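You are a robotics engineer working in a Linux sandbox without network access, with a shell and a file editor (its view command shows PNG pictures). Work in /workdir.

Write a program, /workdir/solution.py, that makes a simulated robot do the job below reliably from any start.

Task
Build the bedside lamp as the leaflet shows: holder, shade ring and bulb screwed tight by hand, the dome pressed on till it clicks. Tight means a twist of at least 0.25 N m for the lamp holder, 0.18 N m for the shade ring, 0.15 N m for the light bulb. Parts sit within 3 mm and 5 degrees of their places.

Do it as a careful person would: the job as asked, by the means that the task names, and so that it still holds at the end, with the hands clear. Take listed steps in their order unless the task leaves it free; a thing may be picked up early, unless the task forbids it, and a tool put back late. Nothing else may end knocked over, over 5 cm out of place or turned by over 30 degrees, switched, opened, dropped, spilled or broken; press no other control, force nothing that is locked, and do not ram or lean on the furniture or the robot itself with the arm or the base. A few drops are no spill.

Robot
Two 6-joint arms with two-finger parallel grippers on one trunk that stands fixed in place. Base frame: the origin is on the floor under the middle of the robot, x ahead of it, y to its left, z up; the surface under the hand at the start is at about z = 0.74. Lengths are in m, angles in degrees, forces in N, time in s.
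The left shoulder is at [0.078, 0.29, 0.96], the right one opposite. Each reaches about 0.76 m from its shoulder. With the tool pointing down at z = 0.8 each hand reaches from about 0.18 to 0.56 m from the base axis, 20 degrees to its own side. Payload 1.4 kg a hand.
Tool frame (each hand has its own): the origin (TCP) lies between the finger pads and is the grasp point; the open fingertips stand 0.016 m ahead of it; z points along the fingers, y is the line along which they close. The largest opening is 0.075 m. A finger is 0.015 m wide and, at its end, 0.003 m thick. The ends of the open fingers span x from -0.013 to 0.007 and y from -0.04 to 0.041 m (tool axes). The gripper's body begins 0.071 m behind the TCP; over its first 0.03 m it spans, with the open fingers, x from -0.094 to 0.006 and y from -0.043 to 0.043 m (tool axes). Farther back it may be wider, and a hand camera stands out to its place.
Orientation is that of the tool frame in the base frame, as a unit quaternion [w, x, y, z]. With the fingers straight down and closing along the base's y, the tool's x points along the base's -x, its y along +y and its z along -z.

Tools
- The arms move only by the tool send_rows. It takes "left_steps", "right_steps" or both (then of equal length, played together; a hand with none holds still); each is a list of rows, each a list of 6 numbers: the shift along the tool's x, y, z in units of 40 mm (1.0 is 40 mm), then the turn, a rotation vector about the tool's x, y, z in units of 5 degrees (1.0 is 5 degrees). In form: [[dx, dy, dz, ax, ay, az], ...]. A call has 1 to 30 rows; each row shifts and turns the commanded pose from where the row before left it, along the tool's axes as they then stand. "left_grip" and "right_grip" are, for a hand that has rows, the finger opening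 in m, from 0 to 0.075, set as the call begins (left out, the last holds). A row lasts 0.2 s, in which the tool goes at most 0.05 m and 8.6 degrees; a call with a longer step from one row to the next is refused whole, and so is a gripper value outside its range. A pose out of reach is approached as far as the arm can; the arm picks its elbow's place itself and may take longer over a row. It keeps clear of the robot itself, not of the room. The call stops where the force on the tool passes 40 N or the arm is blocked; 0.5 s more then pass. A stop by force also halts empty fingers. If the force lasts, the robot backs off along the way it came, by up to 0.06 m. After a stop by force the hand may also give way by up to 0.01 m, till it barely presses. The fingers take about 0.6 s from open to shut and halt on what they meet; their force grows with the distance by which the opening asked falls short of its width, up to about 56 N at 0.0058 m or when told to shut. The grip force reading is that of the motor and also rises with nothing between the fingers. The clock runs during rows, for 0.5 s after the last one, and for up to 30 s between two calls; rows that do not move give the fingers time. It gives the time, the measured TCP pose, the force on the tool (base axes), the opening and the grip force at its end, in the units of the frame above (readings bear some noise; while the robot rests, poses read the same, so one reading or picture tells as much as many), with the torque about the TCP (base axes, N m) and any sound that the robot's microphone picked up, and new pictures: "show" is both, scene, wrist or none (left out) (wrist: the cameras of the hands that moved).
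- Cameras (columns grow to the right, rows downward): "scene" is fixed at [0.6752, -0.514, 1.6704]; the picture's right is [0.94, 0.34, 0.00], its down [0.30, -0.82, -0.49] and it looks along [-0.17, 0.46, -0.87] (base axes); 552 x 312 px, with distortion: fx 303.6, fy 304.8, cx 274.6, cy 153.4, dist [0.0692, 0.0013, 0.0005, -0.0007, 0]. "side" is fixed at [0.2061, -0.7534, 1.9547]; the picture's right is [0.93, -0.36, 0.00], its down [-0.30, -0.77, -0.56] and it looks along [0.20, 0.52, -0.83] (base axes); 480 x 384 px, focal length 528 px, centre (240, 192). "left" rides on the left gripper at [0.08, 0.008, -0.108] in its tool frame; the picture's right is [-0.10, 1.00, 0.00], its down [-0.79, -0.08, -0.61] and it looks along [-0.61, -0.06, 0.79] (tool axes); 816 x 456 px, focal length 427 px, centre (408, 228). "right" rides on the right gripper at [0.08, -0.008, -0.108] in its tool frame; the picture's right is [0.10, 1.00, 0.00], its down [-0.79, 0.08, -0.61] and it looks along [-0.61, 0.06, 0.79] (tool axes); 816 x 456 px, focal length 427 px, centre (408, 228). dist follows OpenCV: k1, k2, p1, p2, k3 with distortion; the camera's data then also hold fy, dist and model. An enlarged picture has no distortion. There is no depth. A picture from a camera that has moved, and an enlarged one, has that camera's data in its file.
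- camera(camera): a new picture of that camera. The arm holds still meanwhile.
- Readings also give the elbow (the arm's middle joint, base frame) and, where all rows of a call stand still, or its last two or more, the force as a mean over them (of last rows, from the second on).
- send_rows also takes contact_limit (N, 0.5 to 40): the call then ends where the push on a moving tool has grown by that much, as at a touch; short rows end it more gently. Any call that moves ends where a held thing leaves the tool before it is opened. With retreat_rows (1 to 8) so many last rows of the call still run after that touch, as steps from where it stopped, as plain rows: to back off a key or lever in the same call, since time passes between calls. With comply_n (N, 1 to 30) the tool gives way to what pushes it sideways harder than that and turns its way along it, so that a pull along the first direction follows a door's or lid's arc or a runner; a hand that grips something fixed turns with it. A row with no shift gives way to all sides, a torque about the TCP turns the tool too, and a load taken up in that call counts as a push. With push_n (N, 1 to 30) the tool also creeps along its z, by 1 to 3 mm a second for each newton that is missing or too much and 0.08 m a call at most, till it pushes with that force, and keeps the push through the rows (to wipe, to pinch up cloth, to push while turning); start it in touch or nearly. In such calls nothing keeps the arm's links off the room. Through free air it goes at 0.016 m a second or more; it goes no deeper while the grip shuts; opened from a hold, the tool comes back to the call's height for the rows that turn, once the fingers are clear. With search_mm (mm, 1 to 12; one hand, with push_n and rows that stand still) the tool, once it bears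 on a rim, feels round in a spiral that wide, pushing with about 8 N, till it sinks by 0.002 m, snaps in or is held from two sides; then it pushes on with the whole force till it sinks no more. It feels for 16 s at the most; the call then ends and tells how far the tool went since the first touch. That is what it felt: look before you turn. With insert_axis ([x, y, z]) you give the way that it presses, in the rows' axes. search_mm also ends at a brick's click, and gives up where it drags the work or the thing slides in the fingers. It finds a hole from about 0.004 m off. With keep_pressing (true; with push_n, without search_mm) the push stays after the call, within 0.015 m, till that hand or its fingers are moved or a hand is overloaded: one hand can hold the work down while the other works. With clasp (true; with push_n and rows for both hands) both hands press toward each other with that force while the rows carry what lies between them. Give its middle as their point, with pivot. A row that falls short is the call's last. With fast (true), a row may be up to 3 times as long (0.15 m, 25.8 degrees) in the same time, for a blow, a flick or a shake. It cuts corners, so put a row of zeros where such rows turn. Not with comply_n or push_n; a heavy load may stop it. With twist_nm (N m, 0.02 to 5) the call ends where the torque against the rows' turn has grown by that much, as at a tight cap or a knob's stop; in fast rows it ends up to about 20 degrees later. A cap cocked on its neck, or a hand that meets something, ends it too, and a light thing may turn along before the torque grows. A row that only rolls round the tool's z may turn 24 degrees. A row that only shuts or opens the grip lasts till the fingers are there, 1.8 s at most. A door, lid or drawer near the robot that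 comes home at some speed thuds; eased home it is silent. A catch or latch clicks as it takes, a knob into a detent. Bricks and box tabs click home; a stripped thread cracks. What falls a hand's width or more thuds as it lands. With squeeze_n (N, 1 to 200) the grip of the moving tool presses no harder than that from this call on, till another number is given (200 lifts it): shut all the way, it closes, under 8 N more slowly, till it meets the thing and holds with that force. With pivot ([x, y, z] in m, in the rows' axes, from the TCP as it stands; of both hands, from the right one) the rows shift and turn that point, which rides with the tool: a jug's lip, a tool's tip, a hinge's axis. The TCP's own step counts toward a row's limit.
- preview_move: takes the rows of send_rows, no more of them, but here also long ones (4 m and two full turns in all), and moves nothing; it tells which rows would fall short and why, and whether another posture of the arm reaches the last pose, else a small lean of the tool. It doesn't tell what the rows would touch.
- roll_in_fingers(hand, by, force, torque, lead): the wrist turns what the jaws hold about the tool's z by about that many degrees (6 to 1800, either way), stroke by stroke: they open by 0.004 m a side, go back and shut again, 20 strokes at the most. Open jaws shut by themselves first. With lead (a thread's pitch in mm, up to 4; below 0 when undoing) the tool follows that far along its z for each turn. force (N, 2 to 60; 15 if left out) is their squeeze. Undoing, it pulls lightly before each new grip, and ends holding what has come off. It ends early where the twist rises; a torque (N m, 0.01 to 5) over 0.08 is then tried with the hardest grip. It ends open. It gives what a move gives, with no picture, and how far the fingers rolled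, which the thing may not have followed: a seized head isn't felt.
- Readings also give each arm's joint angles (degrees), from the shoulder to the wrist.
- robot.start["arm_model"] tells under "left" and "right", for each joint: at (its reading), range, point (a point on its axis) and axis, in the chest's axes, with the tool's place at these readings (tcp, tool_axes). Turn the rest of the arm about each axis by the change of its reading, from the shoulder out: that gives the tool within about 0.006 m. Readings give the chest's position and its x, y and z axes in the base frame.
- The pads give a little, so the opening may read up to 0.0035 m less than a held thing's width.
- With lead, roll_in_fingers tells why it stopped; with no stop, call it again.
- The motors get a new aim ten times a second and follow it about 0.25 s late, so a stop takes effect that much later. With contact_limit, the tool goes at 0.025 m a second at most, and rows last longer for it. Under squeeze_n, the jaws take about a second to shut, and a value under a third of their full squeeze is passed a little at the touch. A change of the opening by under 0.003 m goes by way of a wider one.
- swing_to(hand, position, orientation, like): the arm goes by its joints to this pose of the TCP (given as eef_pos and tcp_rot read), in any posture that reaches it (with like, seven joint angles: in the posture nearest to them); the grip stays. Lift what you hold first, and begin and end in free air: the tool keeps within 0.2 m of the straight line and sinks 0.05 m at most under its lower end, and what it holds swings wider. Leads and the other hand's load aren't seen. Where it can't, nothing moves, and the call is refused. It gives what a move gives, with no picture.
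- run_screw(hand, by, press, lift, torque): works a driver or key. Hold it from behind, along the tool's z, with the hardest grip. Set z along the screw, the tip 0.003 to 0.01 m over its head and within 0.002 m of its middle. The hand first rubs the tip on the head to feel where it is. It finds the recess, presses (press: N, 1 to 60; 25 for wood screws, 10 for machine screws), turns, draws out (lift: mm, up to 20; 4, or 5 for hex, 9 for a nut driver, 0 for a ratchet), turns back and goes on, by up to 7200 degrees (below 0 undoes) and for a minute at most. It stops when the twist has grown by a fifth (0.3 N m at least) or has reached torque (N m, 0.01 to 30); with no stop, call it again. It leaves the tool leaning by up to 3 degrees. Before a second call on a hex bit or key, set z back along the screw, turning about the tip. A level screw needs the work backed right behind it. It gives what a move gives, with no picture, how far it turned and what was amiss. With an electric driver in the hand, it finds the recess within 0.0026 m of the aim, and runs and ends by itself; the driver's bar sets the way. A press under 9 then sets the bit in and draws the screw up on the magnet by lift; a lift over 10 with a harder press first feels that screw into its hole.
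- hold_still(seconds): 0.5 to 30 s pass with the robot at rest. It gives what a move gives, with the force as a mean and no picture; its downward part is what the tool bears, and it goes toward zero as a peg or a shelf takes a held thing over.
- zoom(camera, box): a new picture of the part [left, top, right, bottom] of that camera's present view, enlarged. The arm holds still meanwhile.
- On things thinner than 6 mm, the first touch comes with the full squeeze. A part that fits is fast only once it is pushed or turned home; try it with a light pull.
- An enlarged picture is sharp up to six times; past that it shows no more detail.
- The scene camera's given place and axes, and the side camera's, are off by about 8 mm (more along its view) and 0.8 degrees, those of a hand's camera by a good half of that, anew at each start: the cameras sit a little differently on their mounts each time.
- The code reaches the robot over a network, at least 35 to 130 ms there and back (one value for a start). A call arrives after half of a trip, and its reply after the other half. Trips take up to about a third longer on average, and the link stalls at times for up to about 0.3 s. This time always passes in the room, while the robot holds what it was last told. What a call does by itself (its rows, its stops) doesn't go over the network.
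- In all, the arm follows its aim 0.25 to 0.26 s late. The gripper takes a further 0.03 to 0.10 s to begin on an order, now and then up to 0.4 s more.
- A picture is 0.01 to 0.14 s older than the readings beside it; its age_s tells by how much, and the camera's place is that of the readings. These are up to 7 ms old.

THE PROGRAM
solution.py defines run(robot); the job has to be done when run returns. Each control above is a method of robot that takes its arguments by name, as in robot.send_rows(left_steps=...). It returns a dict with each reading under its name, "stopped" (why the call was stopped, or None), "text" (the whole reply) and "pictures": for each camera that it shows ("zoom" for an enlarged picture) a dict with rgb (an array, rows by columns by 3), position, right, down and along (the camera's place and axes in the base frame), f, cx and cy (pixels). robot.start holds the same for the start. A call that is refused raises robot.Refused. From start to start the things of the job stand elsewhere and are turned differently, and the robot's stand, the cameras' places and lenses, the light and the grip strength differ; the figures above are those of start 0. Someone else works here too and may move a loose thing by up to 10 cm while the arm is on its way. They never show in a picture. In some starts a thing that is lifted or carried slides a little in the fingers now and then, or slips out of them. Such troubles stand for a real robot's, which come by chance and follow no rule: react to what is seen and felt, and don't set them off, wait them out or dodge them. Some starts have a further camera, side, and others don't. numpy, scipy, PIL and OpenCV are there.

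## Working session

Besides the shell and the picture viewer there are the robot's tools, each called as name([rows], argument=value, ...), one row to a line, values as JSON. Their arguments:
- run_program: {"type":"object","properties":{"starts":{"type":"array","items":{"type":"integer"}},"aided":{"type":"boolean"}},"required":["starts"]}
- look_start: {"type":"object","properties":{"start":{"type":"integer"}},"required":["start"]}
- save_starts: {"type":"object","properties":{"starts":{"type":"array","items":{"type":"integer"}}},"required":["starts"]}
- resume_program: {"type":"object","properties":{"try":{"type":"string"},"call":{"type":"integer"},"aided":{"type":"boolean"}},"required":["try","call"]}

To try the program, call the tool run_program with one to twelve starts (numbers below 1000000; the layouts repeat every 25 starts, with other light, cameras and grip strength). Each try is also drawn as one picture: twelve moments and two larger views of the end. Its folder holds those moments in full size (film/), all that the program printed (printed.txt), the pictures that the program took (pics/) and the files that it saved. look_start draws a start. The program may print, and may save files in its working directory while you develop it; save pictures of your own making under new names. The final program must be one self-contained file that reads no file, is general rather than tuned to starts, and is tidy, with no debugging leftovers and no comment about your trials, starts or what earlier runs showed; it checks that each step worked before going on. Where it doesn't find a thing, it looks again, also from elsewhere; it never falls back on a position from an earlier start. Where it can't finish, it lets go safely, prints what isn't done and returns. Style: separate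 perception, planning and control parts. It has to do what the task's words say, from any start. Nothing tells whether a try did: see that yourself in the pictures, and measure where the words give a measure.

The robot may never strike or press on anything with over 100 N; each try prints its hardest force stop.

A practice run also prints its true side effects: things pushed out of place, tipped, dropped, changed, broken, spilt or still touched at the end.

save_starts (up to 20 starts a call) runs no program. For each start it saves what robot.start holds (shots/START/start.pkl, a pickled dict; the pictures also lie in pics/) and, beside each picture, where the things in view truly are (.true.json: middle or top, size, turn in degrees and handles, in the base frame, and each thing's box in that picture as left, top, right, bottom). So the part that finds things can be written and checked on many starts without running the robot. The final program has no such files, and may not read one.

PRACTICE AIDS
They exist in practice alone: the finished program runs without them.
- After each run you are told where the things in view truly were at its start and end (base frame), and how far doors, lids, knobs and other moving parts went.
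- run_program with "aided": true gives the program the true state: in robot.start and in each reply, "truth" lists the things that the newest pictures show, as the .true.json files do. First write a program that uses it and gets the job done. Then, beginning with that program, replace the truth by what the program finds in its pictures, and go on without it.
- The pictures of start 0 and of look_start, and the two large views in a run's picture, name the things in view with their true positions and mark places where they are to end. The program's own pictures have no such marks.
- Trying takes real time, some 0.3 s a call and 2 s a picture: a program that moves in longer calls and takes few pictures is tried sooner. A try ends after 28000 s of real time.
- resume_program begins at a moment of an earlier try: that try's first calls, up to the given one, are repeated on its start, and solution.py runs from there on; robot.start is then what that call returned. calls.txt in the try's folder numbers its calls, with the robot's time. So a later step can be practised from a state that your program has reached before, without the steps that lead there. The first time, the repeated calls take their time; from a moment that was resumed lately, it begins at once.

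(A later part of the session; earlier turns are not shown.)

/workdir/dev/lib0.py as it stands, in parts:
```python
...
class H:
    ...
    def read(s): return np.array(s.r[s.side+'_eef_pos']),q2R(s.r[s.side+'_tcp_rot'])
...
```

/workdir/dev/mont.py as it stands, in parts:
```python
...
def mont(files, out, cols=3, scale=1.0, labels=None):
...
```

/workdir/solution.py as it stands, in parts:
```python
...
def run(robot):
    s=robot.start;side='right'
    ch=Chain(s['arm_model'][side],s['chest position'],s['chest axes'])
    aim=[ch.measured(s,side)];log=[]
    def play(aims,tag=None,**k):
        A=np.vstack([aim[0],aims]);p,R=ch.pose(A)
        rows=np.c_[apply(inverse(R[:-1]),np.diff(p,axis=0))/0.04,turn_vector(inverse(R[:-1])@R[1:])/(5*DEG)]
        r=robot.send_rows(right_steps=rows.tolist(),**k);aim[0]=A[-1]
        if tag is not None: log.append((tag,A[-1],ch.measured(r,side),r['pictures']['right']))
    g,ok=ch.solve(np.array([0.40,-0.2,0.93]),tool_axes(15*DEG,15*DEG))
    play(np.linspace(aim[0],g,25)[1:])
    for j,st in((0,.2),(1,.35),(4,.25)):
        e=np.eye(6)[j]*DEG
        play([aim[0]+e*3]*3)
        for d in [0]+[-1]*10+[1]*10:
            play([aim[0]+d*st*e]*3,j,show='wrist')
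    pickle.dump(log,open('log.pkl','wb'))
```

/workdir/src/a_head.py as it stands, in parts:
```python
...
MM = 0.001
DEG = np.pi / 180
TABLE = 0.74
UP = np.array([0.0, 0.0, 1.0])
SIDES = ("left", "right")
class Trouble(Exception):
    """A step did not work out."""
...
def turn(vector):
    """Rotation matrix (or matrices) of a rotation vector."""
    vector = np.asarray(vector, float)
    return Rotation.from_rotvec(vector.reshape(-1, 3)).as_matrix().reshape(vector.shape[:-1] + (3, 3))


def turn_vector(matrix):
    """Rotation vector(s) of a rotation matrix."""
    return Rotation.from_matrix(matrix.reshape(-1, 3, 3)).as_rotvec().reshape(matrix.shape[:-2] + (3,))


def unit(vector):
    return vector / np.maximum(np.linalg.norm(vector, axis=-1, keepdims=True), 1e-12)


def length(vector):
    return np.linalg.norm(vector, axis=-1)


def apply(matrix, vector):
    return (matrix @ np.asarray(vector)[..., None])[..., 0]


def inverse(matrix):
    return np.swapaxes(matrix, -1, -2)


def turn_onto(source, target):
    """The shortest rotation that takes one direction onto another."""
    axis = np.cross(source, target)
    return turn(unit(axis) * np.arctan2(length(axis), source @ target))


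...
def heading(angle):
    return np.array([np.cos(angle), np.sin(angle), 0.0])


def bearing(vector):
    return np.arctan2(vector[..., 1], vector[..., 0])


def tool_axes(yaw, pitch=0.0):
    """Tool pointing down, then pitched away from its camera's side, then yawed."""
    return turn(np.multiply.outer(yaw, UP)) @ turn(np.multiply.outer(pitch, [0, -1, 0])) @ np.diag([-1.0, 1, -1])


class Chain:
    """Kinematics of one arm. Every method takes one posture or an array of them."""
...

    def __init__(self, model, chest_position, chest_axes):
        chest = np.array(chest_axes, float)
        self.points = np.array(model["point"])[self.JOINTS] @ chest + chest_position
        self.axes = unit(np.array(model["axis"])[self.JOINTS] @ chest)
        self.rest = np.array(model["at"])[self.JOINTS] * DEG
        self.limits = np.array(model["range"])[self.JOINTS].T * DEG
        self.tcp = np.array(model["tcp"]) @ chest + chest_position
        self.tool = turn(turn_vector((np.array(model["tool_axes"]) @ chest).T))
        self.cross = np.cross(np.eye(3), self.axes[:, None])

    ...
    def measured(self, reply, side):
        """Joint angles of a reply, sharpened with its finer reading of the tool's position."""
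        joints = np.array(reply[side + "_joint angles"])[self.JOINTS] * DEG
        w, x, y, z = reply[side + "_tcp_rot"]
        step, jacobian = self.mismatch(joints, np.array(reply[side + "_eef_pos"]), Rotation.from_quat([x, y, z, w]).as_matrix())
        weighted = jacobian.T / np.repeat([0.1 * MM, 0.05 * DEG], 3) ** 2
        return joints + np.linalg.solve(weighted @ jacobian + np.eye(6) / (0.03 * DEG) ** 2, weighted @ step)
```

View /workdir/view/a.png

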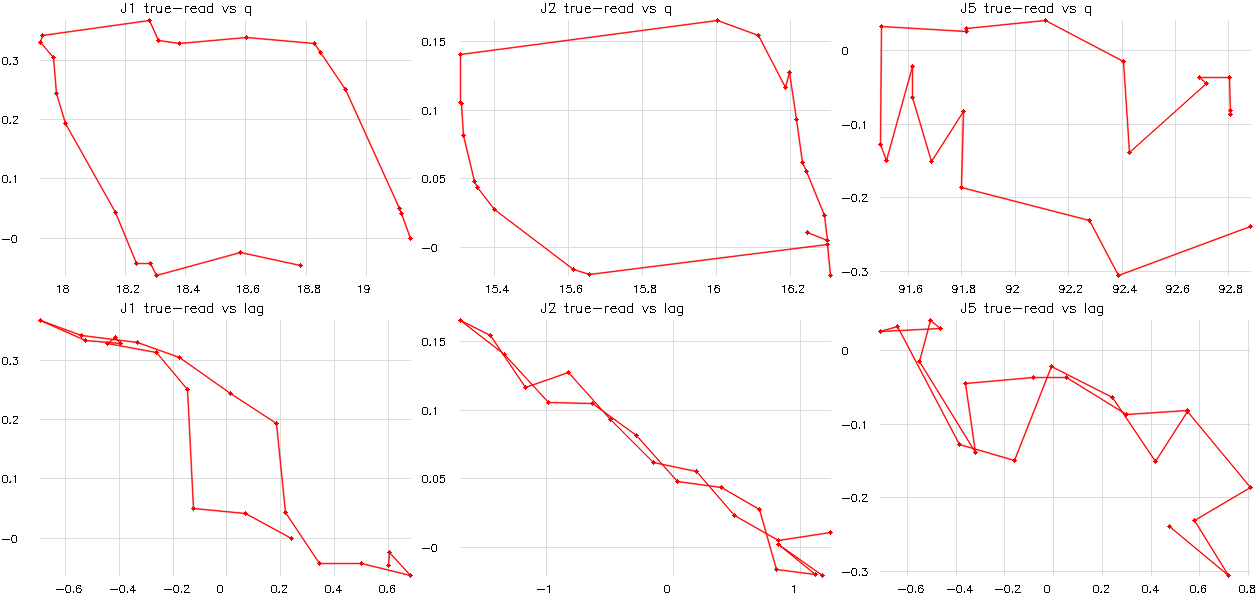

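```bash
cd /workdir; cat >> src/a_head.py <<'E'


def arc(r, z, wide, high, first, last):
    angles = np.linspace(first, last, 14) * DEG
    return list(zip(r + wide * np.cos(angles), z + high * np.sin(angles)))


class Shape:
    """A solid of revolution, given by its section as (radius, height) corners in millimetres."""

    GRAIN = 0.25 * MM

    def __init__(self, corners, colour):
        section = np.array(corners, float) * MM
        self.colour = colour
        self.radius, self.height = section.max(0)
        sides = np.roll(section, -1, 0) - section
        normals = unit(sides[:, ::-1] * [1, -1])
        before = np.roll(normals, 1, 0)
        sharp = (normals * before).sum(1) < np.cos(25 * DEG)
        first = np.where(sharp[:, None], normals, unit(normals + before))
        last = np.where(np.roll(sharp, -1)[:, None], normals, np.roll(first, -1, 0))
        skin = []
        for k in np.flatnonzero(section[:, 0] + np.roll(section[:, 0], -1) > 0):
            t = np.linspace(0, 1, int(40 * length(sides[k]) / max(self.radius, self.height)) + 2)[:, None]
            skin.append(np.hstack([section[k] + t * sides[k], first[k] + t * (last[k] - first[k])]))
        self.skin = np.vstack(skin)
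        self.creases = section[sharp & (section[:, 0] > 0)]
        filled = np.zeros((int(self.height / self.GRAIN) + 9, int(self.radius / self.GRAIN) + 9), np.uint8)
        cv2.fillPoly(filled, [np.round((section / self.GRAIN + [0, 4]) * 16).astype(np.int32)], 1, shift=4)
        self.solid = cv2.erode(filled, np.ones((3, 3), np.uint8)) > 0
        self.cloud = self._spread(self.skin[:, :2], 6 * MM)

    @staticmethod
    def _spread(section, spacing):
        """Points over the surface, about a spacing apart."""
        kept = [section[0]]
        for point in section:
            if length(point - kept[-1]) > 0.8 * spacing:
                kept.append(point)
        rings = []
        for r, z in kept:
            angles = np.linspace(0, 2 * np.pi, int(np.clip(2 * np.pi * r / spacing, 6, 28)), endpoint=False) + z * 300
            rings.append(np.stack([r * np.cos(angles), r * np.sin(angles), np.full_like(angles, z)], 1))
        return np.vstack(rings)

    def hides(self, points, eye):
        """Which points the solid hides from the eye (all in the solid's own frame)."""
        rays = unit(eye - points)
        middle = UP * self.height / 2 - points
        nearest = (middle * rays).sum(1)
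        half = np.sqrt(np.maximum(self.radius ** 2 + self.height ** 2 / 4 - (middle ** 2).sum(1) + nearest ** 2, 0))
        near = (half > 0) & (nearest + half > 0)
        start = np.maximum(nearest - half, 0.4 * MM)[near, None]
        steps = start + np.maximum((nearest + half)[near, None] - start, 0) * np.linspace(0, 1, 70) ** 1.5
        along = points[near, None] + steps[..., None] * rays[near, None]
        row = np.clip(along[..., 2] / self.GRAIN + 4.5, 0, self.solid.shape[0] - 1).astype(int)
        column = np.clip(np.hypot(along[..., 0], along[..., 1]) / self.GRAIN + 0.5, 0, self.solid.shape[1] - 1).astype(int)
        hidden = np.zeros(len(points), bool)
        hidden[near] = self.solid[row, column].any(1)
        return hidden

    def edges(self, eye, count=72):
        """Visible points of the contour and the creases, their normals across the sight line, and which are contour."""
        facing = bearing(eye)
        angles = facing + (np.arange(count) + 0.5) * 2 * np.pi / count
        r, z, nr, nz = self.skin.T
        level, sweep = nr * r + nz * (z - eye[2]), nr * np.hypot(eye[0], eye[1])
        grazing = level[:, None] - sweep[:, None] * np.cos(angles - facing)
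        i, j = np.nonzero(grazing[:-1] * grazing[1:] < 0)
        share = (grazing[i, j] / (grazing[i, j] - grazing[i + 1, j]))[:, None]
        flank = np.abs(level) < np.abs(sweep)
        aside = np.arccos(level[flank] / sweep[flank])
        skin = np.vstack([self.skin[i] * (1 - share) + self.skin[i + 1] * share, self.skin[flank], self.skin[flank]])
        around = np.concatenate([angles[j], facing + aside, facing - aside])
        outward = np.stack([np.cos(around), np.sin(around), 0 * around], 1)
        points, normals = [outward * skin[:, :1] + UP * skin[:, 1:2]], [outward * skin[:, 2:3] + UP * skin[:, 3:]]
        outward = np.stack([np.cos(angles), np.sin(angles), 0 * angles], 1)
        for r, z in self.creases:
            points.append(outward * r + UP * z)
            normals.append(np.cross(np.cross(UP, outward), points[-1] - eye))
        points, normals = np.vstack(points), np.vstack(normals)
        seen = ~self.hides(points, eye)
        return points[seen], normals[seen]

    def face(self, eye):
        """Points of the surface that the eye sees."""
        return self.cloud[~self.hides(self.cloud, eye)]


SHAPES = {
    "foot": Shape([(0, 0), (57.5, 0), (57.5, 15), (56, 16.5), (4.8, 16.5), (4.8, 139.5), (3, 141.5), (0, 141.5)], "grey"),
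    "cover": Shape([(60, 0), (62.3, 0), (62.3, 16.2), (59.3, 19.2), (16, 20.3), (13, 23.4), (13, 34.2), (5.4, 34.2),
                    (5.4, 18), (60, 18)], "dark"),
    "collar": Shape([(5.4, 0), (13, 0), (15, 2), (15, 9), (13, 11), (5.4, 11)], "brass"),
    "sleeve": Shape([(5.4, 0), (12, 0), (12, 40), (5.4, 40)], "walnut"),
    "bead": Shape([(5.4, 0)] + arc(9.4, 12, 10.6, 12, -90, 90) + [(5.4, 24)], "green"),
    "spacer": Shape([(5.4, 0), (22, 0), (22, 9), (21, 10), (5.4, 10)], "dark"),
    "holder": Shape([(0, 0), (23, 0), (23, 14), (18.7, 14), (18.7, 41.5), (17, 44), (14.7, 44), (14.7, 17), (0, 17)], "dark"),
    "shade": Shape([(19.4, 0), (54, 0), (70, 39.5), (67.5, 39.5), (52, 2), (19.4, 2)], "linen"),
    "ring": Shape([(19, 0), (24.7, 0), (24.7, 16), (19, 16)], "white"),
    "bulb": Shape([(0, 0), (5.8, 0), (13, 6.4), (13, 20.5), (13.6, 21.5), (15.5, 32.2)] + arc(0, 53.7, 22.5, 22.5, -27, 90), "white"),
    "dome": Shape([(0, 0), (66, 0), (66, 5)] + arc(0, 5, 70.3, 54.6, 0, 81) + [(11, 61.8), (7.1, 61.8), (7.1, 75.5), (0, 75.5)], "white"),
    "stand": Shape([(0, 0), (27, 0), (27, 23), (13.7, 23), (13.7, 5), (0, 5)], "beech"),
}


class Thing:
    """A shape at a place: the middle of its underside, and its axis."""

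    def __init__(self, name, position, axis=UP, shape=None):
        self.name, self.shape = name, shape or SHAPES[name]
        self.position, self.axis = np.array(position, float), np.array(axis, float)

    @property
    def axes(self):
        return turn_onto(UP, self.axis)

    @property
    def middle(self):
        return self.at(self.shape.height / 2)

    @property
    def cloud(self):
        return self.shape.cloud @ self.axes.T + self.position

    def at(self, height):
        return self.position + self.axis * height

    def moved(self, position, axis=None):
        return Thing(self.name, position, self.axis if axis is None else axis, self.shape)

    def carried(self, position, rotation):
        """This thing, given in a tool's frame, as it lies in the room."""
        return self.moved(position + rotation @ self.position, rotation @ self.axis)

    def within(self, position, rotation):
        """This thing as it lies in a tool's frame."""
        return self.moved((self.position - position) @ rotation, self.axis @ rotation)

    def hides(self, points, eye):
        axes = self.axes
        return self.shape.hides((points - self.position) @ axes, (eye - self.position) @ axes)


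class Block:
    """A convex piece of the gripper, in the tool's frame."""

    def __init__(self, corners):
        self.corners = np.array(corners, float) * MM
        planes = ConvexHull(self.corners).equations
        self.planes = planes[np.unique(planes.round(5), axis=0, return_index=True)[1]]

    @staticmethod
    def box(xs, ys, zs):
        return Block([(x, y, z) for x in xs for y in ys for z in zs])

    def distance(self, points):
        return (points @ self.planes[:, :3].T + self.planes[:, 3]).max(-1)

    def hides(self, points, eye, grow):
        start = self.planes[:, :3] @ eye + self.planes[:, 3] - grow
        rate = (points - eye) @ self.planes[:, :3].T
        crossing = -start / np.where(np.abs(rate) < 1e-12, 1e-12, rate)
        return np.maximum(np.where(rate < 0, crossing, 0).max(1), 0) < np.minimum(np.where(rate >= 0, crossing, 1).min(1), 1)


# A finger's y is counted outward from its pad.
FINGER = [Block([(7.5, 0, 15), (-4, 0, 15), (7.5, 3, 15), (-4, 3, 15), (8, 0, -14), (8, 6.5, -14), (-29, 0, -14), (-29, 5, -14)]),
          Block([(8, 0, -14), (8, 6.5, -14), (-29, 0, -14), (-29, 5, -14), (-45, 0, -32), (-45, 8, -32),
                 (9, 0, -71), (9, 28, -71), (-94, 0, -71), (-94, 10, -71)])]
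PALM = Block.box((-94, 7), (-46, 46), (-105, -71))
WRIST = Block.box((-84, -4), (-40, 40), (-180, -105))
CAMERA = Block.box((0, 100), (-24, 24), (-132, -92))
FINGER_EDGES = np.array([[(8.45, 23.19, -56.69), (7.82, 6.08, -13.83)], [(7.82, 6.08, -13.83), (7.70, 1.96, 9.81)],
                         [(7.70, 1.96, 9.81), (4.84, 1.16, 12.72)], [(-3.49, -1.29, 13.71), (-43.71, 0.95, -31.74)]]) * MM
OPEN = 75 * MM


def from_pad(points, opening):
    """Tool-frame points as the nearer finger has them."""
    return np.stack([points[..., 0], np.abs(points[..., 1]) - opening / 2, points[..., 2]], -1)
E
sed -i 's/, their normals across the sight line, and which are contour\./, with their normals across the sight line./' src/a_head.py
cat > src/b_see.py <<'E'


# ======================================================================================
# Perception
# ======================================================================================

class Rig:
    """An arm and its hand camera, with the errors that have been learnt about them.

    A posture is a pair of rows: the joint readings, and how far each joint's play is taken up (-1 to 1).
    The errors are joint offsets, joint play, a shift of the base, and a shift and a turn of the camera's mount.
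    """

    OFFSETS, PLAY, BASE, SHIFT, TURN = slice(0, 6), slice(6, 12), slice(12, 15), slice(15, 18), slice(18, 21)

    def __init__(self, start, side):
        self.side = side
        self.chain = Chain(start["arm_model"][side], start["chest position"], start["chest axes"])
        tcp, tool = self.chain.pose(self.chain.measured(start, side))
        picture = start["pictures"][side]
        self.eye = (picture["position"] - tcp) @ tool
        self.eye_axes = tool.T @ picture_axes(picture)
        self.expected = np.zeros(21)
        self.expected[self.PLAY] = np.array([-0.2, -0.07, -0.04, -0.04, -0.08, -0.09]) * DEG
        self.spread = np.concatenate([np.array([0.4, 0.5, 0.5, 4, 4, 4]) * DEG, [0.04 * DEG] * 6,
                                      [15 * MM] * 3, [4 * MM] * 3, [0.4 * DEG] * 3])
        self.errors = self.expected.copy()

    @property
    def base(self):
        return self.chain.points[0] + self.errors[self.BASE]

    def tool(self, posture, errors=None):
        errors = self.errors if errors is None else errors
        position, rotation = self.chain.pose(posture[..., 0, :] + errors[self.OFFSETS] + posture[..., 1, :] * errors[self.PLAY])
        return position + errors[self.BASE], rotation

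    def camera(self, posture, errors=None):
        errors = self.errors if errors is None else errors
        position, rotation = self.tool(posture, errors)
        rotation = rotation @ turn(errors[self.TURN])
        return position + rotation @ (self.eye + errors[self.SHIFT]), rotation @ self.eye_axes

    def frames(self, joints):
        """Like Chain.frames, for joint readings, in the room."""
        tcp, tool, points, axes = self.chain.frames(joints + self.errors[self.OFFSETS])
        return tcp + self.errors[self.BASE], tool, points + self.errors[self.BASE], axes

    def solve(self, position, rotation, seed=None):
        """Joint readings that put the tool at a pose, and their least distance from a joint limit (below 0: out of reach)."""
        offsets = self.errors[self.OFFSETS]
        joints, reached = self.chain.solve(position - self.errors[self.BASE], rotation, None if seed is None else seed + offsets)
        joints = joints - offsets
        room = np.minimum(joints - self.chain.limits[0], self.chain.limits[1] - joints).min(-1)
        return joints, np.where(reached, room, -1.0)


def picture_axes(picture):
    return turn(turn_vector(np.stack([picture["right"], picture["down"], picture["along"]], 1)))


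class View:
    """A picture with its camera. A hand camera's view also knows the arm's posture and the fingers' opening."""

    def __init__(self, picture, rig=None, posture=None, opening=None):
        self.rgb, self.focal = picture["rgb"], picture["f"]
        self.centre = np.array([picture["cx"], picture["cy"]]) - 0.5
        if "dist" in picture:
            lens = np.array([[self.focal, 0, self.centre[0]], [0, picture["fy"], self.centre[1]], [0, 0, 1]])
            ideal = np.array([[self.focal, 0, self.centre[0]], [0, self.focal, self.centre[1]], [0, 0, 1]])
            self.rgb = cv2.undistort(self.rgb, lens, np.array(picture["dist"]), None, ideal)
        self.image = np.log(cv2.GaussianBlur(self.rgb.astype(np.float32), (0, 0), 0.7) + 12)
        self.size = np.array(self.rgb.shape[1::-1])
        self.position, self.axes = np.array(picture["position"], float), picture_axes(picture)
        self.rig, self.posture, self.opening = rig, posture, opening
        self.refresh()

    def refresh(self):
        """Takes over the rig's latest calibration."""
        if self.rig:
            self.position, self.axes = self.rig.camera(self.posture)
            self.tool = self.rig.tool(self.posture)

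    def local(self, points):
        return (points - self.position) @ self.axes

    def project(self, points):
        local = self.local(points)
        return local[..., :2] / np.maximum(local[..., 2:], 1e-3) * self.focal + self.centre

    def shows(self, points, others=(), grow=1.0 * MM):
        """Which points lie in the picture and behind neither the fingers nor the other things."""
        pixels = self.project(points)
        seen = (pixels > 2).all(1) & (pixels < self.size - 3).all(1) & (self.local(points)[:, 2] > 0.02)
        if self.rig:
            tcp, tool = self.tool
            own, eye = (points - tcp) @ tool, (self.position - tcp) @ tool
            seen &= ~PALM.hides(own, eye, 4 * MM)
            for sign in (1, -1):
                flip, pad = np.array([1, sign, 1]), np.array([0, self.opening / 2, 0])
                for block in FINGER:
                    seen &= ~block.hides(own * flip - pad, eye * flip - pad, grow)
        for other in others:
            if seen.any():
                seen[seen] = ~other.hides(points[seen], self.position)
        return seen

    def across(self, normals):
        return unit((normals @ self.axes)[:, :2])

    def outline(self, thing, others=(), spacing=3.0):
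        """Points on the edges that a thing would show, and the edges' normals in the picture."""
        axes = thing.axes
        points, normals = thing.shape.edges((self.position - thing.position) @ axes)
        points, normals = points @ axes.T + thing.position, normals @ axes.T
        kept = np.unique((self.project(points) // spacing) @ [1, 5000], return_index=True)[1]
        kept = kept[self.shows(points[kept], others)]
        return points[kept], self.across(normals[kept])

    def leverage(self, points, normals):
        """How far each edge moves in the picture, along its normal, for a shift of its point."""
        local = self.local(points)
        slope = -(normals * local[:, :2]).sum(1, keepdims=True) / local[:, 2:]
        return np.hstack([normals, slope]) * self.focal / local[:, 2:] @ self.axes.T

    def contrast(self, points, normals, reach):
        """Edge strength at each whole pixel from -reach to reach along the normals."""
        line = self.project(points)[:, None] + np.arange(-reach - 1, reach + 2)[:, None] * normals[:, None]
        total = 0
        for aside in (-1, 0, 1):
            where = (line + aside * normals[:, None, ::-1] * [-1, 1]).astype(np.float32)
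            total = total + cv2.remap(self.image, where[..., 0], where[..., 1], cv2.INTER_LINEAR, borderMode=cv2.BORDER_REPLICATE)
        return length(total[:, 2:] - total[:, :-2]) / 6

    def seek(self, points, normals, reach):
        """Offset in pixels of the likeliest edge near each point, and how much to trust it (0 to 1)."""
        reach = int(np.ceil(reach)) + 1
        strength = self.contrast(points, normals, reach)
        inner, offsets = strength[:, 1:-1], np.arange(1 - reach, reach)
        peaks = (inner >= strength[:, :-2]) & (inner >= strength[:, 2:])
        merit = peaks * np.minimum(inner, 0.08 + 0.1 * inner) * np.exp(-2 * (offsets / reach) ** 2)
        best, rows = merit.argmax(1), np.arange(len(points))
        before, peak, after = (strength[rows, best + k] for k in range(3))
        fine = np.clip(0.5 * (before - after) / np.minimum(before - 2 * peak + after, -1e-6), -0.5, 0.5)
        return offsets[best] + fine, np.clip(peak / 0.04, 0, 1) ** 2 * (merit.max(1) > 0)


def robust_step(jacobian, offsets, trust, scale, prior, pull):
    """Least-squares step that discounts outliers; prior is a precision, pull the step that it wants."""
    step = np.zeros(len(prior))
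    for _ in range(6):
        weight = trust / (1 + ((offsets - jacobian @ step) / scale) ** 2) ** 2
        information = jacobian.T @ (jacobian * weight[:, None])
        step = np.linalg.solve(information + prior, jacobian.T @ (weight * offsets) + prior @ pull)
    return step, information


class Fit:
    """A thing fitted to the edges in some views.

    spread holds how far it may move (x, y, z) and tilt; slack is how far off it may look at first.
    support is the share of its outline that was found, and shown the share that the views could show.
    """

    def __init__(self, views, thing, spread, slack, others=(), tilt=1e-5):
        self.thing, self.support, self.count = thing, 0.0, 0
        self.information = np.zeros((3, 3))
        pivot = thing.shape.height / 2
        prior = np.diag(1 / np.concatenate([np.broadcast_to(spread, 3), [tilt] * 3]) ** 2)
        for share in (1, 0.7, 0.45, 0.25, 0.1, 0, 0):
            rows = []
            middle = self.thing.at(pivot)
            for view in views:
                points, normals = view.outline(self.thing, others)
                if len(points):
                    reach = np.clip(share * slack * view.focal / length(middle - view.position), 2, 40)
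                    lever = view.leverage(points, normals)
                    rows.append((np.hstack([lever, np.cross(points - middle, lever)]), *view.seek(points, normals, reach),
                                 np.full(len(points), max(0.3 * reach, 0.7))))
            if not rows:
                self.support = 0.0
                return
            jacobian, offsets, trust, scale = (np.concatenate(column) for column in zip(*rows))
            pull = np.concatenate([thing.at(pivot) - middle, np.cross(self.thing.axis, thing.axis)])
            step, information = robust_step(jacobian, offsets, trust, scale, prior, pull)
            axis = turn(step[3:]) @ self.thing.axis
            self.thing = thing.moved(middle + step[:3] - axis * pivot, axis)
            self.count, self.information = len(offsets), information[:3, :3]
            self.support = np.mean((np.abs(offsets - jacobian @ step) < 1) & (trust > 0.2))


def find_fingers(rig, views):
    """Learns where the hand camera sits relative to the fingers, from their edges."""
    share = np.linspace(0.03, 0.97, 14)[:, None, None]
    along = (FINGER_EDGES[:, 0] + share * (FINGER_EDGES[:, 1] - FINGER_EDGES[:, 0])).reshape(-1, 3)
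    directions = np.tile(FINGER_EDGES[:, 1] - FINGER_EDGES[:, 0], (len(share), 1))

    def edges(view):
        tcp, tool = view.tool
        points = np.vstack([(along + [0, view.opening / 2, 0]) * [1, sign, 1] for sign in (1, -1)]) @ tool.T + tcp
        tangents = np.vstack([directions * [1, sign, 1] for sign in (1, -1)]) @ tool.T
        normals = view.across(np.cross(tangents, points - view.position))
        return points, normals, -view.leverage(points, normals) @ tool

    def shift_by(step):
        rig.errors[Rig.SHIFT] += step
        for view in views:
            view.refresh()

    shift_by(-rig.errors[Rig.SHIFT])
    shifts = np.stack(np.meshgrid(*[np.arange(-13, 14) * MM] * 3), -1).reshape(-1, 3)
    merit = 0
    for view in views:
        points, normals, lever = edges(view)
        strength = cv2.GaussianBlur(np.minimum(view.contrast(points, normals, 70), 0.1), (9, 1), 2)
        merit = merit + strength[np.arange(len(points)), np.clip((shifts @ lever.T).round().astype(int) + 70, 0, 140)].sum(1)
    shift_by(shifts[merit.argmax()])
    for reach in (8, 6, 4, 3, 2, 2):
        rows = []
        for view in views:
            points, normals, lever = edges(view)
            rows.append((lever, *view.seek(points, normals, reach)))
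        lever, offsets, trust = (np.concatenate(column) for column in zip(*rows))
        shift_by(robust_step(lever, offsets, trust, 0.4 * reach, np.eye(3) / (5 * MM) ** 2, np.zeros(3))[0])
    rig.expected[Rig.SHIFT] = rig.errors[Rig.SHIFT]
    rig.spread[Rig.SHIFT] = 0.3 * MM
    return np.mean((np.abs(offsets) < 1) & (trust > 0.2))


def align_view(view, things):
    """Moves a badly placed view until the things' outlines lie on its edges."""
    gx, gy = (cv2.Sobel(view.image, cv2.CV_32F, *order) / 8 for order in ((1, 0), (0, 1)))
    maps = []
    for angle in np.arange(8) * np.pi / 8:
        c, s = np.cos(angle), np.sin(angle)
        directed = np.minimum(length(gx * c + gy * s), 0.1) - np.minimum(length(gy * c - gx * s), 0.1)
        maps.append(cv2.GaussianBlur(np.maximum(directed, 0), (0, 0), 3))
    points, normals = (np.concatenate(column) for column in zip(*(view.outline(thing, spacing=9) for thing in things)))
    if len(points) < 20:
        return
    kinds = np.round(bearing(normals) / np.pi * 8).astype(int) % 8
    sway = np.arange(-8, 8.1, 0.5)
    turns = turn(np.stack(np.meshgrid(sway, sway, np.arange(-7.5, 7.6, 1.5)), -1).reshape(-1, 3) * DEG)
    maps, local, merit = np.array(maps), view.local(points), []
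    for batch in np.array_split(turns, 12):
        turned = local @ batch
        pixels = (turned[..., :2] / turned[..., 2:] * view.focal + view.centre).round().astype(int)
        inside = (pixels >= 0).all(-1) & (pixels < view.size).all(-1)
        pixels = np.clip(pixels, 0, view.size - 1)
        merit.append((maps[kinds, pixels[..., 1], pixels[..., 0]] * inside).sum(1))
    position, axes = view.position, view.axes
    view.axes = axes @ turns[np.concatenate(merit).argmax()]
    prior = np.diag(1 / np.repeat([0.02, 0.1], 3) ** 2)
    for reach in (14, 10, 7, 5, 3):
        points, normals = (np.concatenate(column) for column in zip(*(view.outline(thing) for thing in things)))
        lever = view.leverage(points, normals)
        pull = np.concatenate([position - view.position, turn_vector(axes @ view.axes.T)])
        step = robust_step(-np.hstack([lever, np.cross(points - view.position, lever)]), *view.seek(points, normals, reach),
                           0.25 * reach, prior, pull)[0]
        view.position, view.axes = view.position + step[:3], turn(step[3:]) @ view.axes


class Calibration:
    """Finds both rigs' errors and the places of the things on the table together, from all sightings."""

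    def __init__(self, rigs):
        self.rigs = rigs
        self.sightings = {rig.side: [] for rig in rigs}
        self.guesses = {}

    def add(self, view, thing, fit):
        """Notes a fit of a thing that stands still."""
        self.guesses.setdefault(thing, thing.position.copy())
        seen = view.local(fit.thing.middle)
        ray, distance = unit(seen), length(seen)
        pixel = distance / view.focal
        depth = distance * (0.006 + 0.3 * pixel / thing.shape.radius)
        floor = np.eye(3) * ((0.3 * MM) ** 2 + (0.0015 * distance) ** 2) + np.outer(ray, ray) * depth ** 2
        covariance = view.axes.T @ np.linalg.inv(fit.information + np.eye(3)) @ view.axes + floor
        self.sightings[view.rig.side].append((thing, view.posture, seen, np.linalg.cholesky(np.linalg.inv(covariance)).T))

    def solve(self, rounds=3):
        things = list(self.guesses)
        size = 21 * len(self.rigs)
        for _ in range(rounds):
            precision = np.concatenate([rig.spread for rig in self.rigs] + [[30 * MM] * 2 * len(things)]) ** -2
            pull = np.concatenate([rig.expected - rig.errors for rig in self.rigs] + [(self.guesses[t] - t.position)[:2] for t in things])
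            normal, wanted = np.diag(precision), precision * pull
            for number, rig in enumerate(self.rigs):
                if not self.sightings[rig.side]:
                    continue
                owners, postures, seen, whiten = zip(*self.sightings[rig.side])
                postures, seen, whiten = np.array(postures), np.array(seen), np.array(whiten)
                middles = np.array([thing.middle for thing in owners])

                def misses(errors):
                    position, axes = rig.camera(postures, errors)
                    return apply(whiten, apply(inverse(axes), middles - position) - seen)

                miss = misses(rig.errors)
                jacobian = np.zeros((len(owners), 3, len(precision)))
                for k, nudge in enumerate(np.eye(21) * 1e-6):
                    jacobian[..., 21 * number + k] = (misses(rig.errors + nudge) - miss) / 1e-6
                by_place = whiten @ inverse(rig.camera(postures)[1])
                for row, thing in enumerate(owners):
                    column = size + 2 * things.index(thing)
                    jacobian[row, :, column:column + 2] = by_place[row, :, :2]
                scale = max(2.5, 1.5 * np.median(length(miss)))
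                weight = np.repeat(1 / (1 + (length(miss) / scale) ** 2), 3)
                jacobian = jacobian.reshape(-1, len(precision))
                normal += jacobian.T @ (jacobian * weight[:, None])
                wanted -= jacobian.T @ (weight * miss.ravel())
            step = np.linalg.solve(normal, wanted)
            for number, rig in enumerate(self.rigs):
                rig.errors += step[21 * number:21 * number + 21]
            for thing, shift in zip(things, step[size:].reshape(-1, 2)):
                thing.position[:2] += shift
E
cat > src/d_move.py <<'E'


# ======================================================================================
# Control
# ======================================================================================

class Hand:
    """Moves one arm. Each joint stops short of its aim by a friction band, so aims are set that much ahead."""

    BACKLASH = 0.15 * DEG
    JERKINESS = np.array([0.12, 0.14, 0.17, 0.11, 0.11, 0.08]) * DEG

    def __init__(self, robot, rig):
        self.robot, self.rig, self.side = robot, rig, rig.side
        self.band = np.array([0.36, 1.0, 0.9, 1.05, 0.52, 0.44]) * DEG
        self.lead, self.slack = np.zeros(6), 0.0
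        self.held = None
        self.joints = rig.chain.measured(robot.start, self.side)
        self.note(robot.start)

    @property
    def posture(self):
        return np.array([self.joints, np.concatenate([[self.slack], self.lead[1:] / self.band[1:]])])

    @property
    def pose(self):
        return self.rig.tool(self.posture)

    def note(self, reply):
        joints = self.rig.chain.measured(reply, self.side)
        self.slack = np.clip(self.slack + (joints - self.joints)[0] / self.BACKLASH, -1, 1)
        self.joints, self.reply = joints, reply
        self.opening = reply[self.side + "_finger_gap"]
        self.force = np.array(reply[self.side + "_wrist_force"])

    def rows(self, aims):
        """Rows that lead through the aims, each short enough, and the aims that they end at."""
        while True:
            position, rotation = self.rig.chain.pose(aims)
            back = inverse(rotation[:-1])
            shifts, turns = apply(back, np.diff(position, axis=0)), turn_vector(back @ rotation[1:])
            long = np.flatnonzero((length(shifts) > 0.045) | (length(turns) > 8 * DEG))
            if not len(long):
                return np.hstack([shifts / 0.04, turns / (5 * DEG)]), aims[1:]
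            aims = np.insert(aims, long + 1, (aims[long] + aims[long + 1]) / 2, 0)

    def send(self, rows, **options):
        if "grip" in options:
            options[self.side + "_grip"] = float(options.pop("grip"))
        reply = self.robot.send_rows(**{self.side + "_steps": np.asarray(rows, float).tolist()}, **options)
        self.note(reply)
        return reply["stopped"]

    def follow(self, path, rest=2, **options):
        """Drives the joints through a list of readings. Gives the reason if it was stopped."""
        path = np.vstack([self.joints, path])
        steps = np.diff(path, axis=0)
        lead, aims = self.lead, [self.joints + self.lead]
        for k, step in enumerate(steps):
            lead = np.where(np.abs(step) > 1e-5, np.sign(step) * self.band, lead)
            if k == 0 and np.abs(lead - self.lead).max() > 0.3 * DEG:
                aims.append(path[0] + 0.85 * lead + 0.15 * self.lead)
            aims.append(path[k + 1] + lead)
        rows, aims = self.rows(np.array(aims + aims[-1:] * rest))
        for first in range(0, len(rows), 30):
            stopped = self.send(rows[first:first + 30], **options)
            if stopped:
                self.lead = np.zeros(6)
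                return stopped
        driven, way = np.abs(steps).max(0) > 1e-5, np.sign(lead)
        excess = (aims[-1] - self.joints - lead) * way
        turned = driven & (way * self.lead < -0.7 * self.band) & (np.abs(steps).sum(0) < 8 * DEG)
        self.band = np.clip(self.band + 0.1 * np.clip(excess, -0.4 * DEG, 0.4 * DEG) * turned, 0.2 * DEG, 1.6 * DEG)
        self.lead = np.where(driven, way * (self.band + 0.4 * np.clip(excess, -0.2 * DEG, 0.2 * DEG)), lead)
        return None

    def readings_for(self, joints):
        """The readings at which the links stand at these play-free angles, coming from where they are."""
        play = self.rig.errors[Rig.PLAY]
        links = np.vstack([self.joints + self.posture[1] * play, joints])
        taken, readings = self.posture[1], []
        for link, step in zip(links[1:], np.diff(links, axis=0)):
            taken = np.where(np.abs(step) > 0.02 * DEG, np.sign(step), taken)
            readings.append(link - taken * play)
        return np.array(readings)

    def travel(self, way, **options):
        """Moves briskly along straight joint-space legs, easing in and out."""
        way = np.vstack([self.joints, way])
        fine = np.vstack([np.linspace(a, b, 20, endpoint=False) for a, b in zip(way, way[1:])] + [way[-1]])
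        position, rotation = self.rig.chain.pose(fine)
        effort = np.maximum(length(np.diff(position, axis=0)) / 0.03, length(turn_vector(inverse(rotation[:-1]) @ rotation[1:])) / (6.5 * DEG))
        effort = np.concatenate([[0], np.cumsum(effort)])
        share = np.linspace(0, 1, int(1.25 * effort[-1]) + 4)[1:]
        marks = effort[-1] * (share - 0.1 * np.sin(2 * np.pi * share))
        return self.follow(self.readings_for(np.stack([np.interp(marks, effort, column) for column in fine.T], 1)), **options)

    def slide(self, position, rotation=None, pace=6 * MM, **options):
        """Moves the tool along a straight line, a pace per row."""
        here, now = self.pose
        twist = turn_vector((now if rotation is None else rotation) @ now.T)
        share = np.linspace(0, 1, int(max(length(position - here) / pace, length(twist) / (3 * DEG))) + 2)[1:, None]
        joints, room = self.rig.solve(here + share * (position - here), turn(share * twist) @ now, self.joints)
        if room.min() < 0:
            raise Trouble("a pose is out of the %s arm's reach" % self.side)
        return self.follow(self.readings_for(joints), **options)

    def settle(self, position, rotation, point=np.zeros(3), across=0.5 * MM, upright=1.0 * MM, turned=0.7 * DEG, tries=8):
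        """Nudges a point of the tool to where this pose has it, each time with the joints that promise most."""
        weight = 1 / np.array([across, across, upright] + [turned] * 3)
        choices = (np.arange(1, 64)[:, None] >> np.arange(6) & 1).astype(float)
        for attempt in range(tries + 1):
            here, now = self.pose
            spot = here + now @ point
            miss = weight * np.concatenate([position + rotation @ point - spot, turn_vector(rotation @ now.T)])
            if max(length(miss[:2]), abs(miss[2]), length(miss[3:])) < 1 or attempt == tries:
                break
            points, axes = self.rig.frames(self.joints)[2:]
            effect = weight[:, None] * np.hstack([np.cross(axes, spot - points), axes]).T
            effects = effect * choices[:, None]
            steps = np.linalg.solve(inverse(effects) @ effects + np.eye(6) / (3 * DEG) ** 2, (miss @ effects)[..., None])[..., 0]
            noise = (length(effect.T) * self.JERKINESS) ** 2 * np.where(steps * self.lead < 0, 2, 1) * choices
            step = steps[(length(miss - steps @ effect.T) ** 2 + noise.sum(1)).argmin()]
            taken = self.posture[1]
            self.follow([self.joints + step - np.where(step != 0, np.sign(step) - taken, 0) * self.rig.errors[Rig.PLAY]], rest=1)
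        return length(miss)

    def grip(self, opening, squeeze=200, rows=1):
        return self.send(np.zeros((rows, 6)), grip=opening, squeeze_n=squeeze)

    def look(self, box=None):
        """A picture from the hand camera, or an enlarged part of it."""
        if box is None:
            picture = self.robot.camera(camera=self.side)["pictures"][self.side]
        else:
            picture = self.robot.zoom(camera=self.side, box=box)["pictures"]["zoom"]
        return View(picture, self.rig, self.posture, self.opening)
E
cat > dev/harness.py <<'E'
# dev only
import pickle, time, sys
sys.path.insert(0,'/workdir/dev')
np.set_printoptions(linewidth=200,suppress=True,precision=1)
NAMES={'lamp foot':'foot','foot cover':'cover','brass collar':'collar','wooden sleeve':'sleeve','green bead':'bead','dark spacer':'spacer','lamp holder':'holder','lamp shade':'shade','shade ring':'ring','light bulb':'bulb','opal dome':'dome','bulb stand':'stand'}
def true_things(truth):
    return [Thing(NAMES[t['name']],t['centre'][:2]+[t['foot_top_z'][0]]) for t in truth if t['name'] in NAMES]
def show(view,things,name=None,gamma=0.6,others=()):
    im=(255*(view.rgb/255)**gamma).astype(np.uint8)
    for t in things:
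        P,N=view.outline(t,[o for o in list(things)+list(others) if o is not t],spacing=4)
        for u in view.project(P).round().astype(int): im[u[1],u[0]]=(255,0,0)
    if name: cv2.imwrite(name,im[...,::-1])
    return im
def short(r,side):
    return f"t {r['clock']} F {r[side+'_wrist_force']} M {r[side+'_wrist_torque']} gap {r[side+'_finger_gap']} gf {r[side+'_grip_force']} stop {r['stopped']} "+' | '.join(l for l in r['text'].split('\n') if not l.startswith(('left_','right_','chest','clock','left joints','right joints','truth')))[:400]
def tru(r,*names):
    return '; '.join(f"{NAMES.get(t['name'])} {np.array(t['centre'][:2]+[t['foot_top_z'][0]])*1000} tilt {t['tilt']} yaw {t['yaw']}" for t in r.get('truth',[]) if NAMES.get(t['name']) in names)
E
cat > dev/exp.py <<'E'
def aim_pose(rig,target,reach,height,swing,tip):
    out=bearing(target-rig.base);p=rig.base+heading(out)*reach;p[2]=height
    d=target-p
    return p,tool_axes(out+swing,np.arctan2(length(d[:2])+0.08,height+0.1-TABLE)-22*DEG+tip)
def survey(robot,things):
    rigs=[Rig(robot.start,s) for s in SIDES];hands=[Hand(robot,r) for r in rigs];cal=Calibration(rigs)
    def park(h):
        q=np.array([50 if h.side=='left' else -50,-5,110,50,90,0])*DEG;h.travel([q])
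    for h in hands: park(h)
    V={}
    for h in hands:
        rig=h.rig;mid=np.mean([t.position for t in things],0);sg=1 if h.side=='left' else -1
        views=[]
        for dy,reach,height,swing,tip in((.2,.22,.97,0,0),(.05,.28,.95,-25,-15),(0,.3,.96,35,-25),(-.1,.3,.97,0,10),(0,.36,.95,10,-35),(.1,.25,.97,-10,-5)):
            p,R=aim_pose(rig,mid+[0,sg*dy,0],reach,height,swing*sg*DEG,tip*DEG);q,room=rig.solve(p,R)
            if room<0: print('no',p);continue
            h.travel([q],rest=3,grip=OPEN if len(views)%3<2 else 0.045);views.append(h.look())
        park(h);t0=time.process_time()
        print('fingers',find_fingers(rig,views),rig.errors[Rig.SHIFT]*1000)
        for k,v in enumerate(views):
            v.refresh()
            if k<2: align_view(v,things)
            o=[]
            for t in things:
                f=Fit([v],t,10*MM,6*MM,[x for x in things if x is not t])
                if f.count>25 and f.support>0.5: cal.add(v,t,f)
                if f.count: o.append(f'{t.name[:3]}{f.support:.1f}')
            cal.solve(6);print(' '.join(o))
        print(h.side,rig.errors[:6]/DEG,rig.errors[12:18]*1000,np.round(rig.errors[18:]/DEG,2).tolist(),np.round(rig.errors[6:12]/DEG,2).tolist(),'cpu',time.process_time()-t0)
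        V[h.side]=views
    return rigs,hands,cal,V
def run(robot):
    T=true_things(robot.start['truth']);things=[t.moved(t.position) for t in T]
    rigs,hands,cal,V=survey(robot,things)
    print(np.array([(a.position-b.position)[:2]*1000 for a,b in zip(things,T)]).T)
    from mont import mont
    ims=[]
    for v in V['left']+V['right']: v.refresh();ims.append(show(v,things))
    mont(ims,'survey.png',3)
    h=hands[1];rng=np.random.default_rng(0)
    for k in range(10):
        p=np.array([.36,-.15,.95])+rng.uniform(-.05,.05,3)*[1,1,.3];R=tool_axes(rng.uniform(0,60)*DEG,45*DEG)
        h.travel([h.rig.solve(p,R)[0]]);e0=(h.pose[0]-p)*1000;t0=h.reply['clock'];m=h.settle(p,R);e1=(h.pose[0]-p)*1000;t1=h.reply['clock']
        h.slide(p-UP*.006,R,pace=.003);e2=(h.pose[0]-p+UP*.006)*1000
        h.slide(p-UP*.05,R);e3=(h.pose[0]-p+UP*.05)*1000
        print(e0,e1,round(m,1),round(t1-t0),e2,e3)
    print(np.round(h.band/DEG,2).tolist())
E
cat > build.sh <<'E'
#!/bin/bash
cd /workdir
if [ "$1" = final ]; then cat src/*.py > solution.py; else cat src/*.py dev/harness.py ${1:-dev/exp.py} > solution.py; fi
python -c "exec(open('/workdir/solution.py').read())"
E
chmod +x build.sh; ./build.sh
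```

```text
(no output)
```

run_program(starts=[6], aided=true)

```text
start 6: the program ran to its end; ended at 211 s after 109 calls; force stops 0; side effects: none; picture: runs/015_start6/film.png
truly, at the start (base frame, m): lamp foot middle [0.6, 0.012, 0.811], turned 93.0 degrees; foot cover middle [0.431, 0.029, 0.757], turned -53.0 degrees; brass collar middle [0.492, 0.228, 0.745], turned 92.0 degrees; wooden sleeve middle [0.589, 0.229, 0.76], turned 71.0 degrees; green bead middle [0.336, 0.22, 0.752], turned 99.0 degrees; brass collar middle [0.3, -0.036, 0.745], turned 133.0 degrees; dark spacer middle [0.589, -0.096, 0.745], turned 168.0 degrees; lamp shade middle [0.57, -0.234, 0.76], turned -94.0 degrees; lamp holder middle [0.388, -0.124, 0.762], turned -45.0 degrees; shade ring middle [0.384, -0.225, 0.748], turned 42.0 degrees; light bulb middle [0.296, -0.285, 0.778], turned -91.0 degrees; opal dome middle [0.476, -0.441, 0.778], turned -56.0 degrees; bulb stand middle [0.283, -0.324, 0.751], turned -115.0 degrees
truly, at the end (base frame, m): lamp foot middle [0.6, 0.012, 0.811], turned 93.0 degrees; foot cover middle [0.431, 0.029, 0.757], turned -53.0 degrees; brass collar middle [0.492, 0.228, 0.745], turned 92.0 degrees; wooden sleeve middle [0.589, 0.229, 0.76], turned 71.0 degrees; green bead middle [0.336, 0.22, 0.752], turned 99.0 degrees; brass collar middle [0.3, -0.036, 0.745], turned 133.0 degrees; dark spacer middle [0.589, -0.096, 0.745], turned 168.0 degrees; lamp shade middle [0.57, -0.234, 0.76], turned -94.0 degrees; lamp holder middle [0.388, -0.124, 0.762], turned -45.0 degrees; shade ring middle [0.384, -0.225, 0.748], turned 42.0 degrees; light bulb middle [0.296, -0.285, 0.778], turned -91.0 degrees; opal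 dome middle [0.476, -0.441, 0.778], turned -56.0 degrees; bulb stand middle [0.283, -0.324, 0.751], turned -115.0 degrees; leaflet middle [0.792, -0.135, 0.873], turned -85.0 degrees
no [0.3 0.  0.9]
fingers 0.4767857142857143 [-2.3  0.5 -8.9]
foo0.9 cov0.9 col0.9 sle1.0 bea1.0 col1.0 spa0.8 sha0.7 hol0.9 rin0.8 bul0.8 dom0.8 sta1.0
foo0.9 cov0.9 col0.9 sha0.6 hol0.8 rin0.9 bul0.9 sta1.0
foo0.8 cov0.9 col0.9 sle1.0 bea1.0 col0.9 spa1.0 hol0.8 rin0.9 bul0.9 dom0.7 sta0.8
foo0.8 cov0.9 spa0.9 sha0.7 hol0.8 rin0.9 bul0.8 dom0.8 sta1.0
foo0.9 cov0.9 col0.9 sle1.0 col0.9 spa0.7 sha0.7 hol0.9 rin0.9 dom0.8 sta1.0
left [-0.   0.4 -0.  -0.6 -0.7 -0.4] [-0.8  3.4 -0.6 -2.4  0.4 -8.9] [0.19, -0.04, 0.01] [-0.16, -0.08, -0.04, -0.07, -0.09, -0.08] cpu 8.575473998
no [ 0.4 -0.1  0.9]
fingers 0.5160714285714286 [ 0.2 -1.8 -0.6]
foo0.9 cov0.9 col1.0 sle0.9 col0.8 spa0.5 sha0.8 hol0.8 rin1.0 bul1.0 dom0.8 sta0.9
foo1.0 cov0.8 col1.0 sha0.7 hol0.8 rin0.9
cov0.9 col0.4 sle0.8 col0.8 spa0.6 sha0.7 hol0.8 rin0.8 bul1.0 dom0.8 sta0.8
foo0.9 cov0.9 col0.6 sle0.9 bea0.9 col0.9 spa0.6 sha0.7 hol0.8
foo0.8 cov0.9 bea0.9 col0.9 spa0.6 sha0.7 hol0.8 rin0.9 bul0.9 dom0.9
right [-0.1 -0.3 -0.2  6.6  0.1 -2.9] [22.4  0.7 -9.7  0.2 -2.  -0.6] [-0.24, -0.17, 0.15] [-0.19, -0.11, 0.01, -0.07, -0.08, -0.06] cpu 8.394452469
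[[-3.9 -5.3 -5.4 -5.1 -4.7 -6.  -5.6 -4.5 -4.8 -5.3 -4.9 -4.  -5.5]
 [ 0.3 -0.2  0.7  0.8  1.5 -0.6 -0.7 -1.5 -1.4 -1.9 -2.8 -3.  -2.7]]
[1.2 2.  2.7] [-1.8 -0.7 -3.3] 5.2 10 [ 2.1 -0.9  1.9] [0.4 0.8 0.9]
[-0.9 -1.4 -2. ] [-0.4  0.1  0.2] 1.3 6 [ 0.8  0.7 -0.8] [0.2 0.1 1.2]
[-1.2 -0.  -3.3] [-0.3 -0.1  0.2] 1.0 4 [0.2 0.  1.1] [-0.   0.1 -0.4]
[-0.7 -1.3 -0. ] [-0.1 -0.   0.3] 1.0 4 [-1.2  0.5 -2.4] [-0.3  0.1  1.2]
[-1.5 -0.8 -2.5] [ 0.1  0.3 -0.3] 1.2 7 [1.  1.2 2.2] [-0.8 -1.2 -0.6]
[-1.  -0.4 -0.1] [-0.4  0.2 -2.5] 2.8 9 [ 2.2 -0.4  2.5] [1.3 0.1 1.9]
[-1.8 -1.  -1.6] [-0.3  0.3 -0.3] 1.1 2 [0.2 0.2 1.4] [-0.4  0.4  0.2]
[-1.9 -1.1 -5.3] [ 0.   0.2 -0.1] 0.9 5 [ 1.3 -0.3 -0. ] [ 0.3 -0.5  1.8]
[ 0.7 -0.2 -0.4] [0.1 0.3 0.5] 1.1 6 [-0.6  0.1 -1.5] [-1.4 -0.1 -0.8]
[-0.3 -0.6 -1.2] [0.1 0.3 0.9] 1.5 9 [ 0.9 -0.8  0.3] [-0.7  1.2 -0.6]
[0.26, 0.71, 0.89, 1.02, 0.54, 0.53]
```

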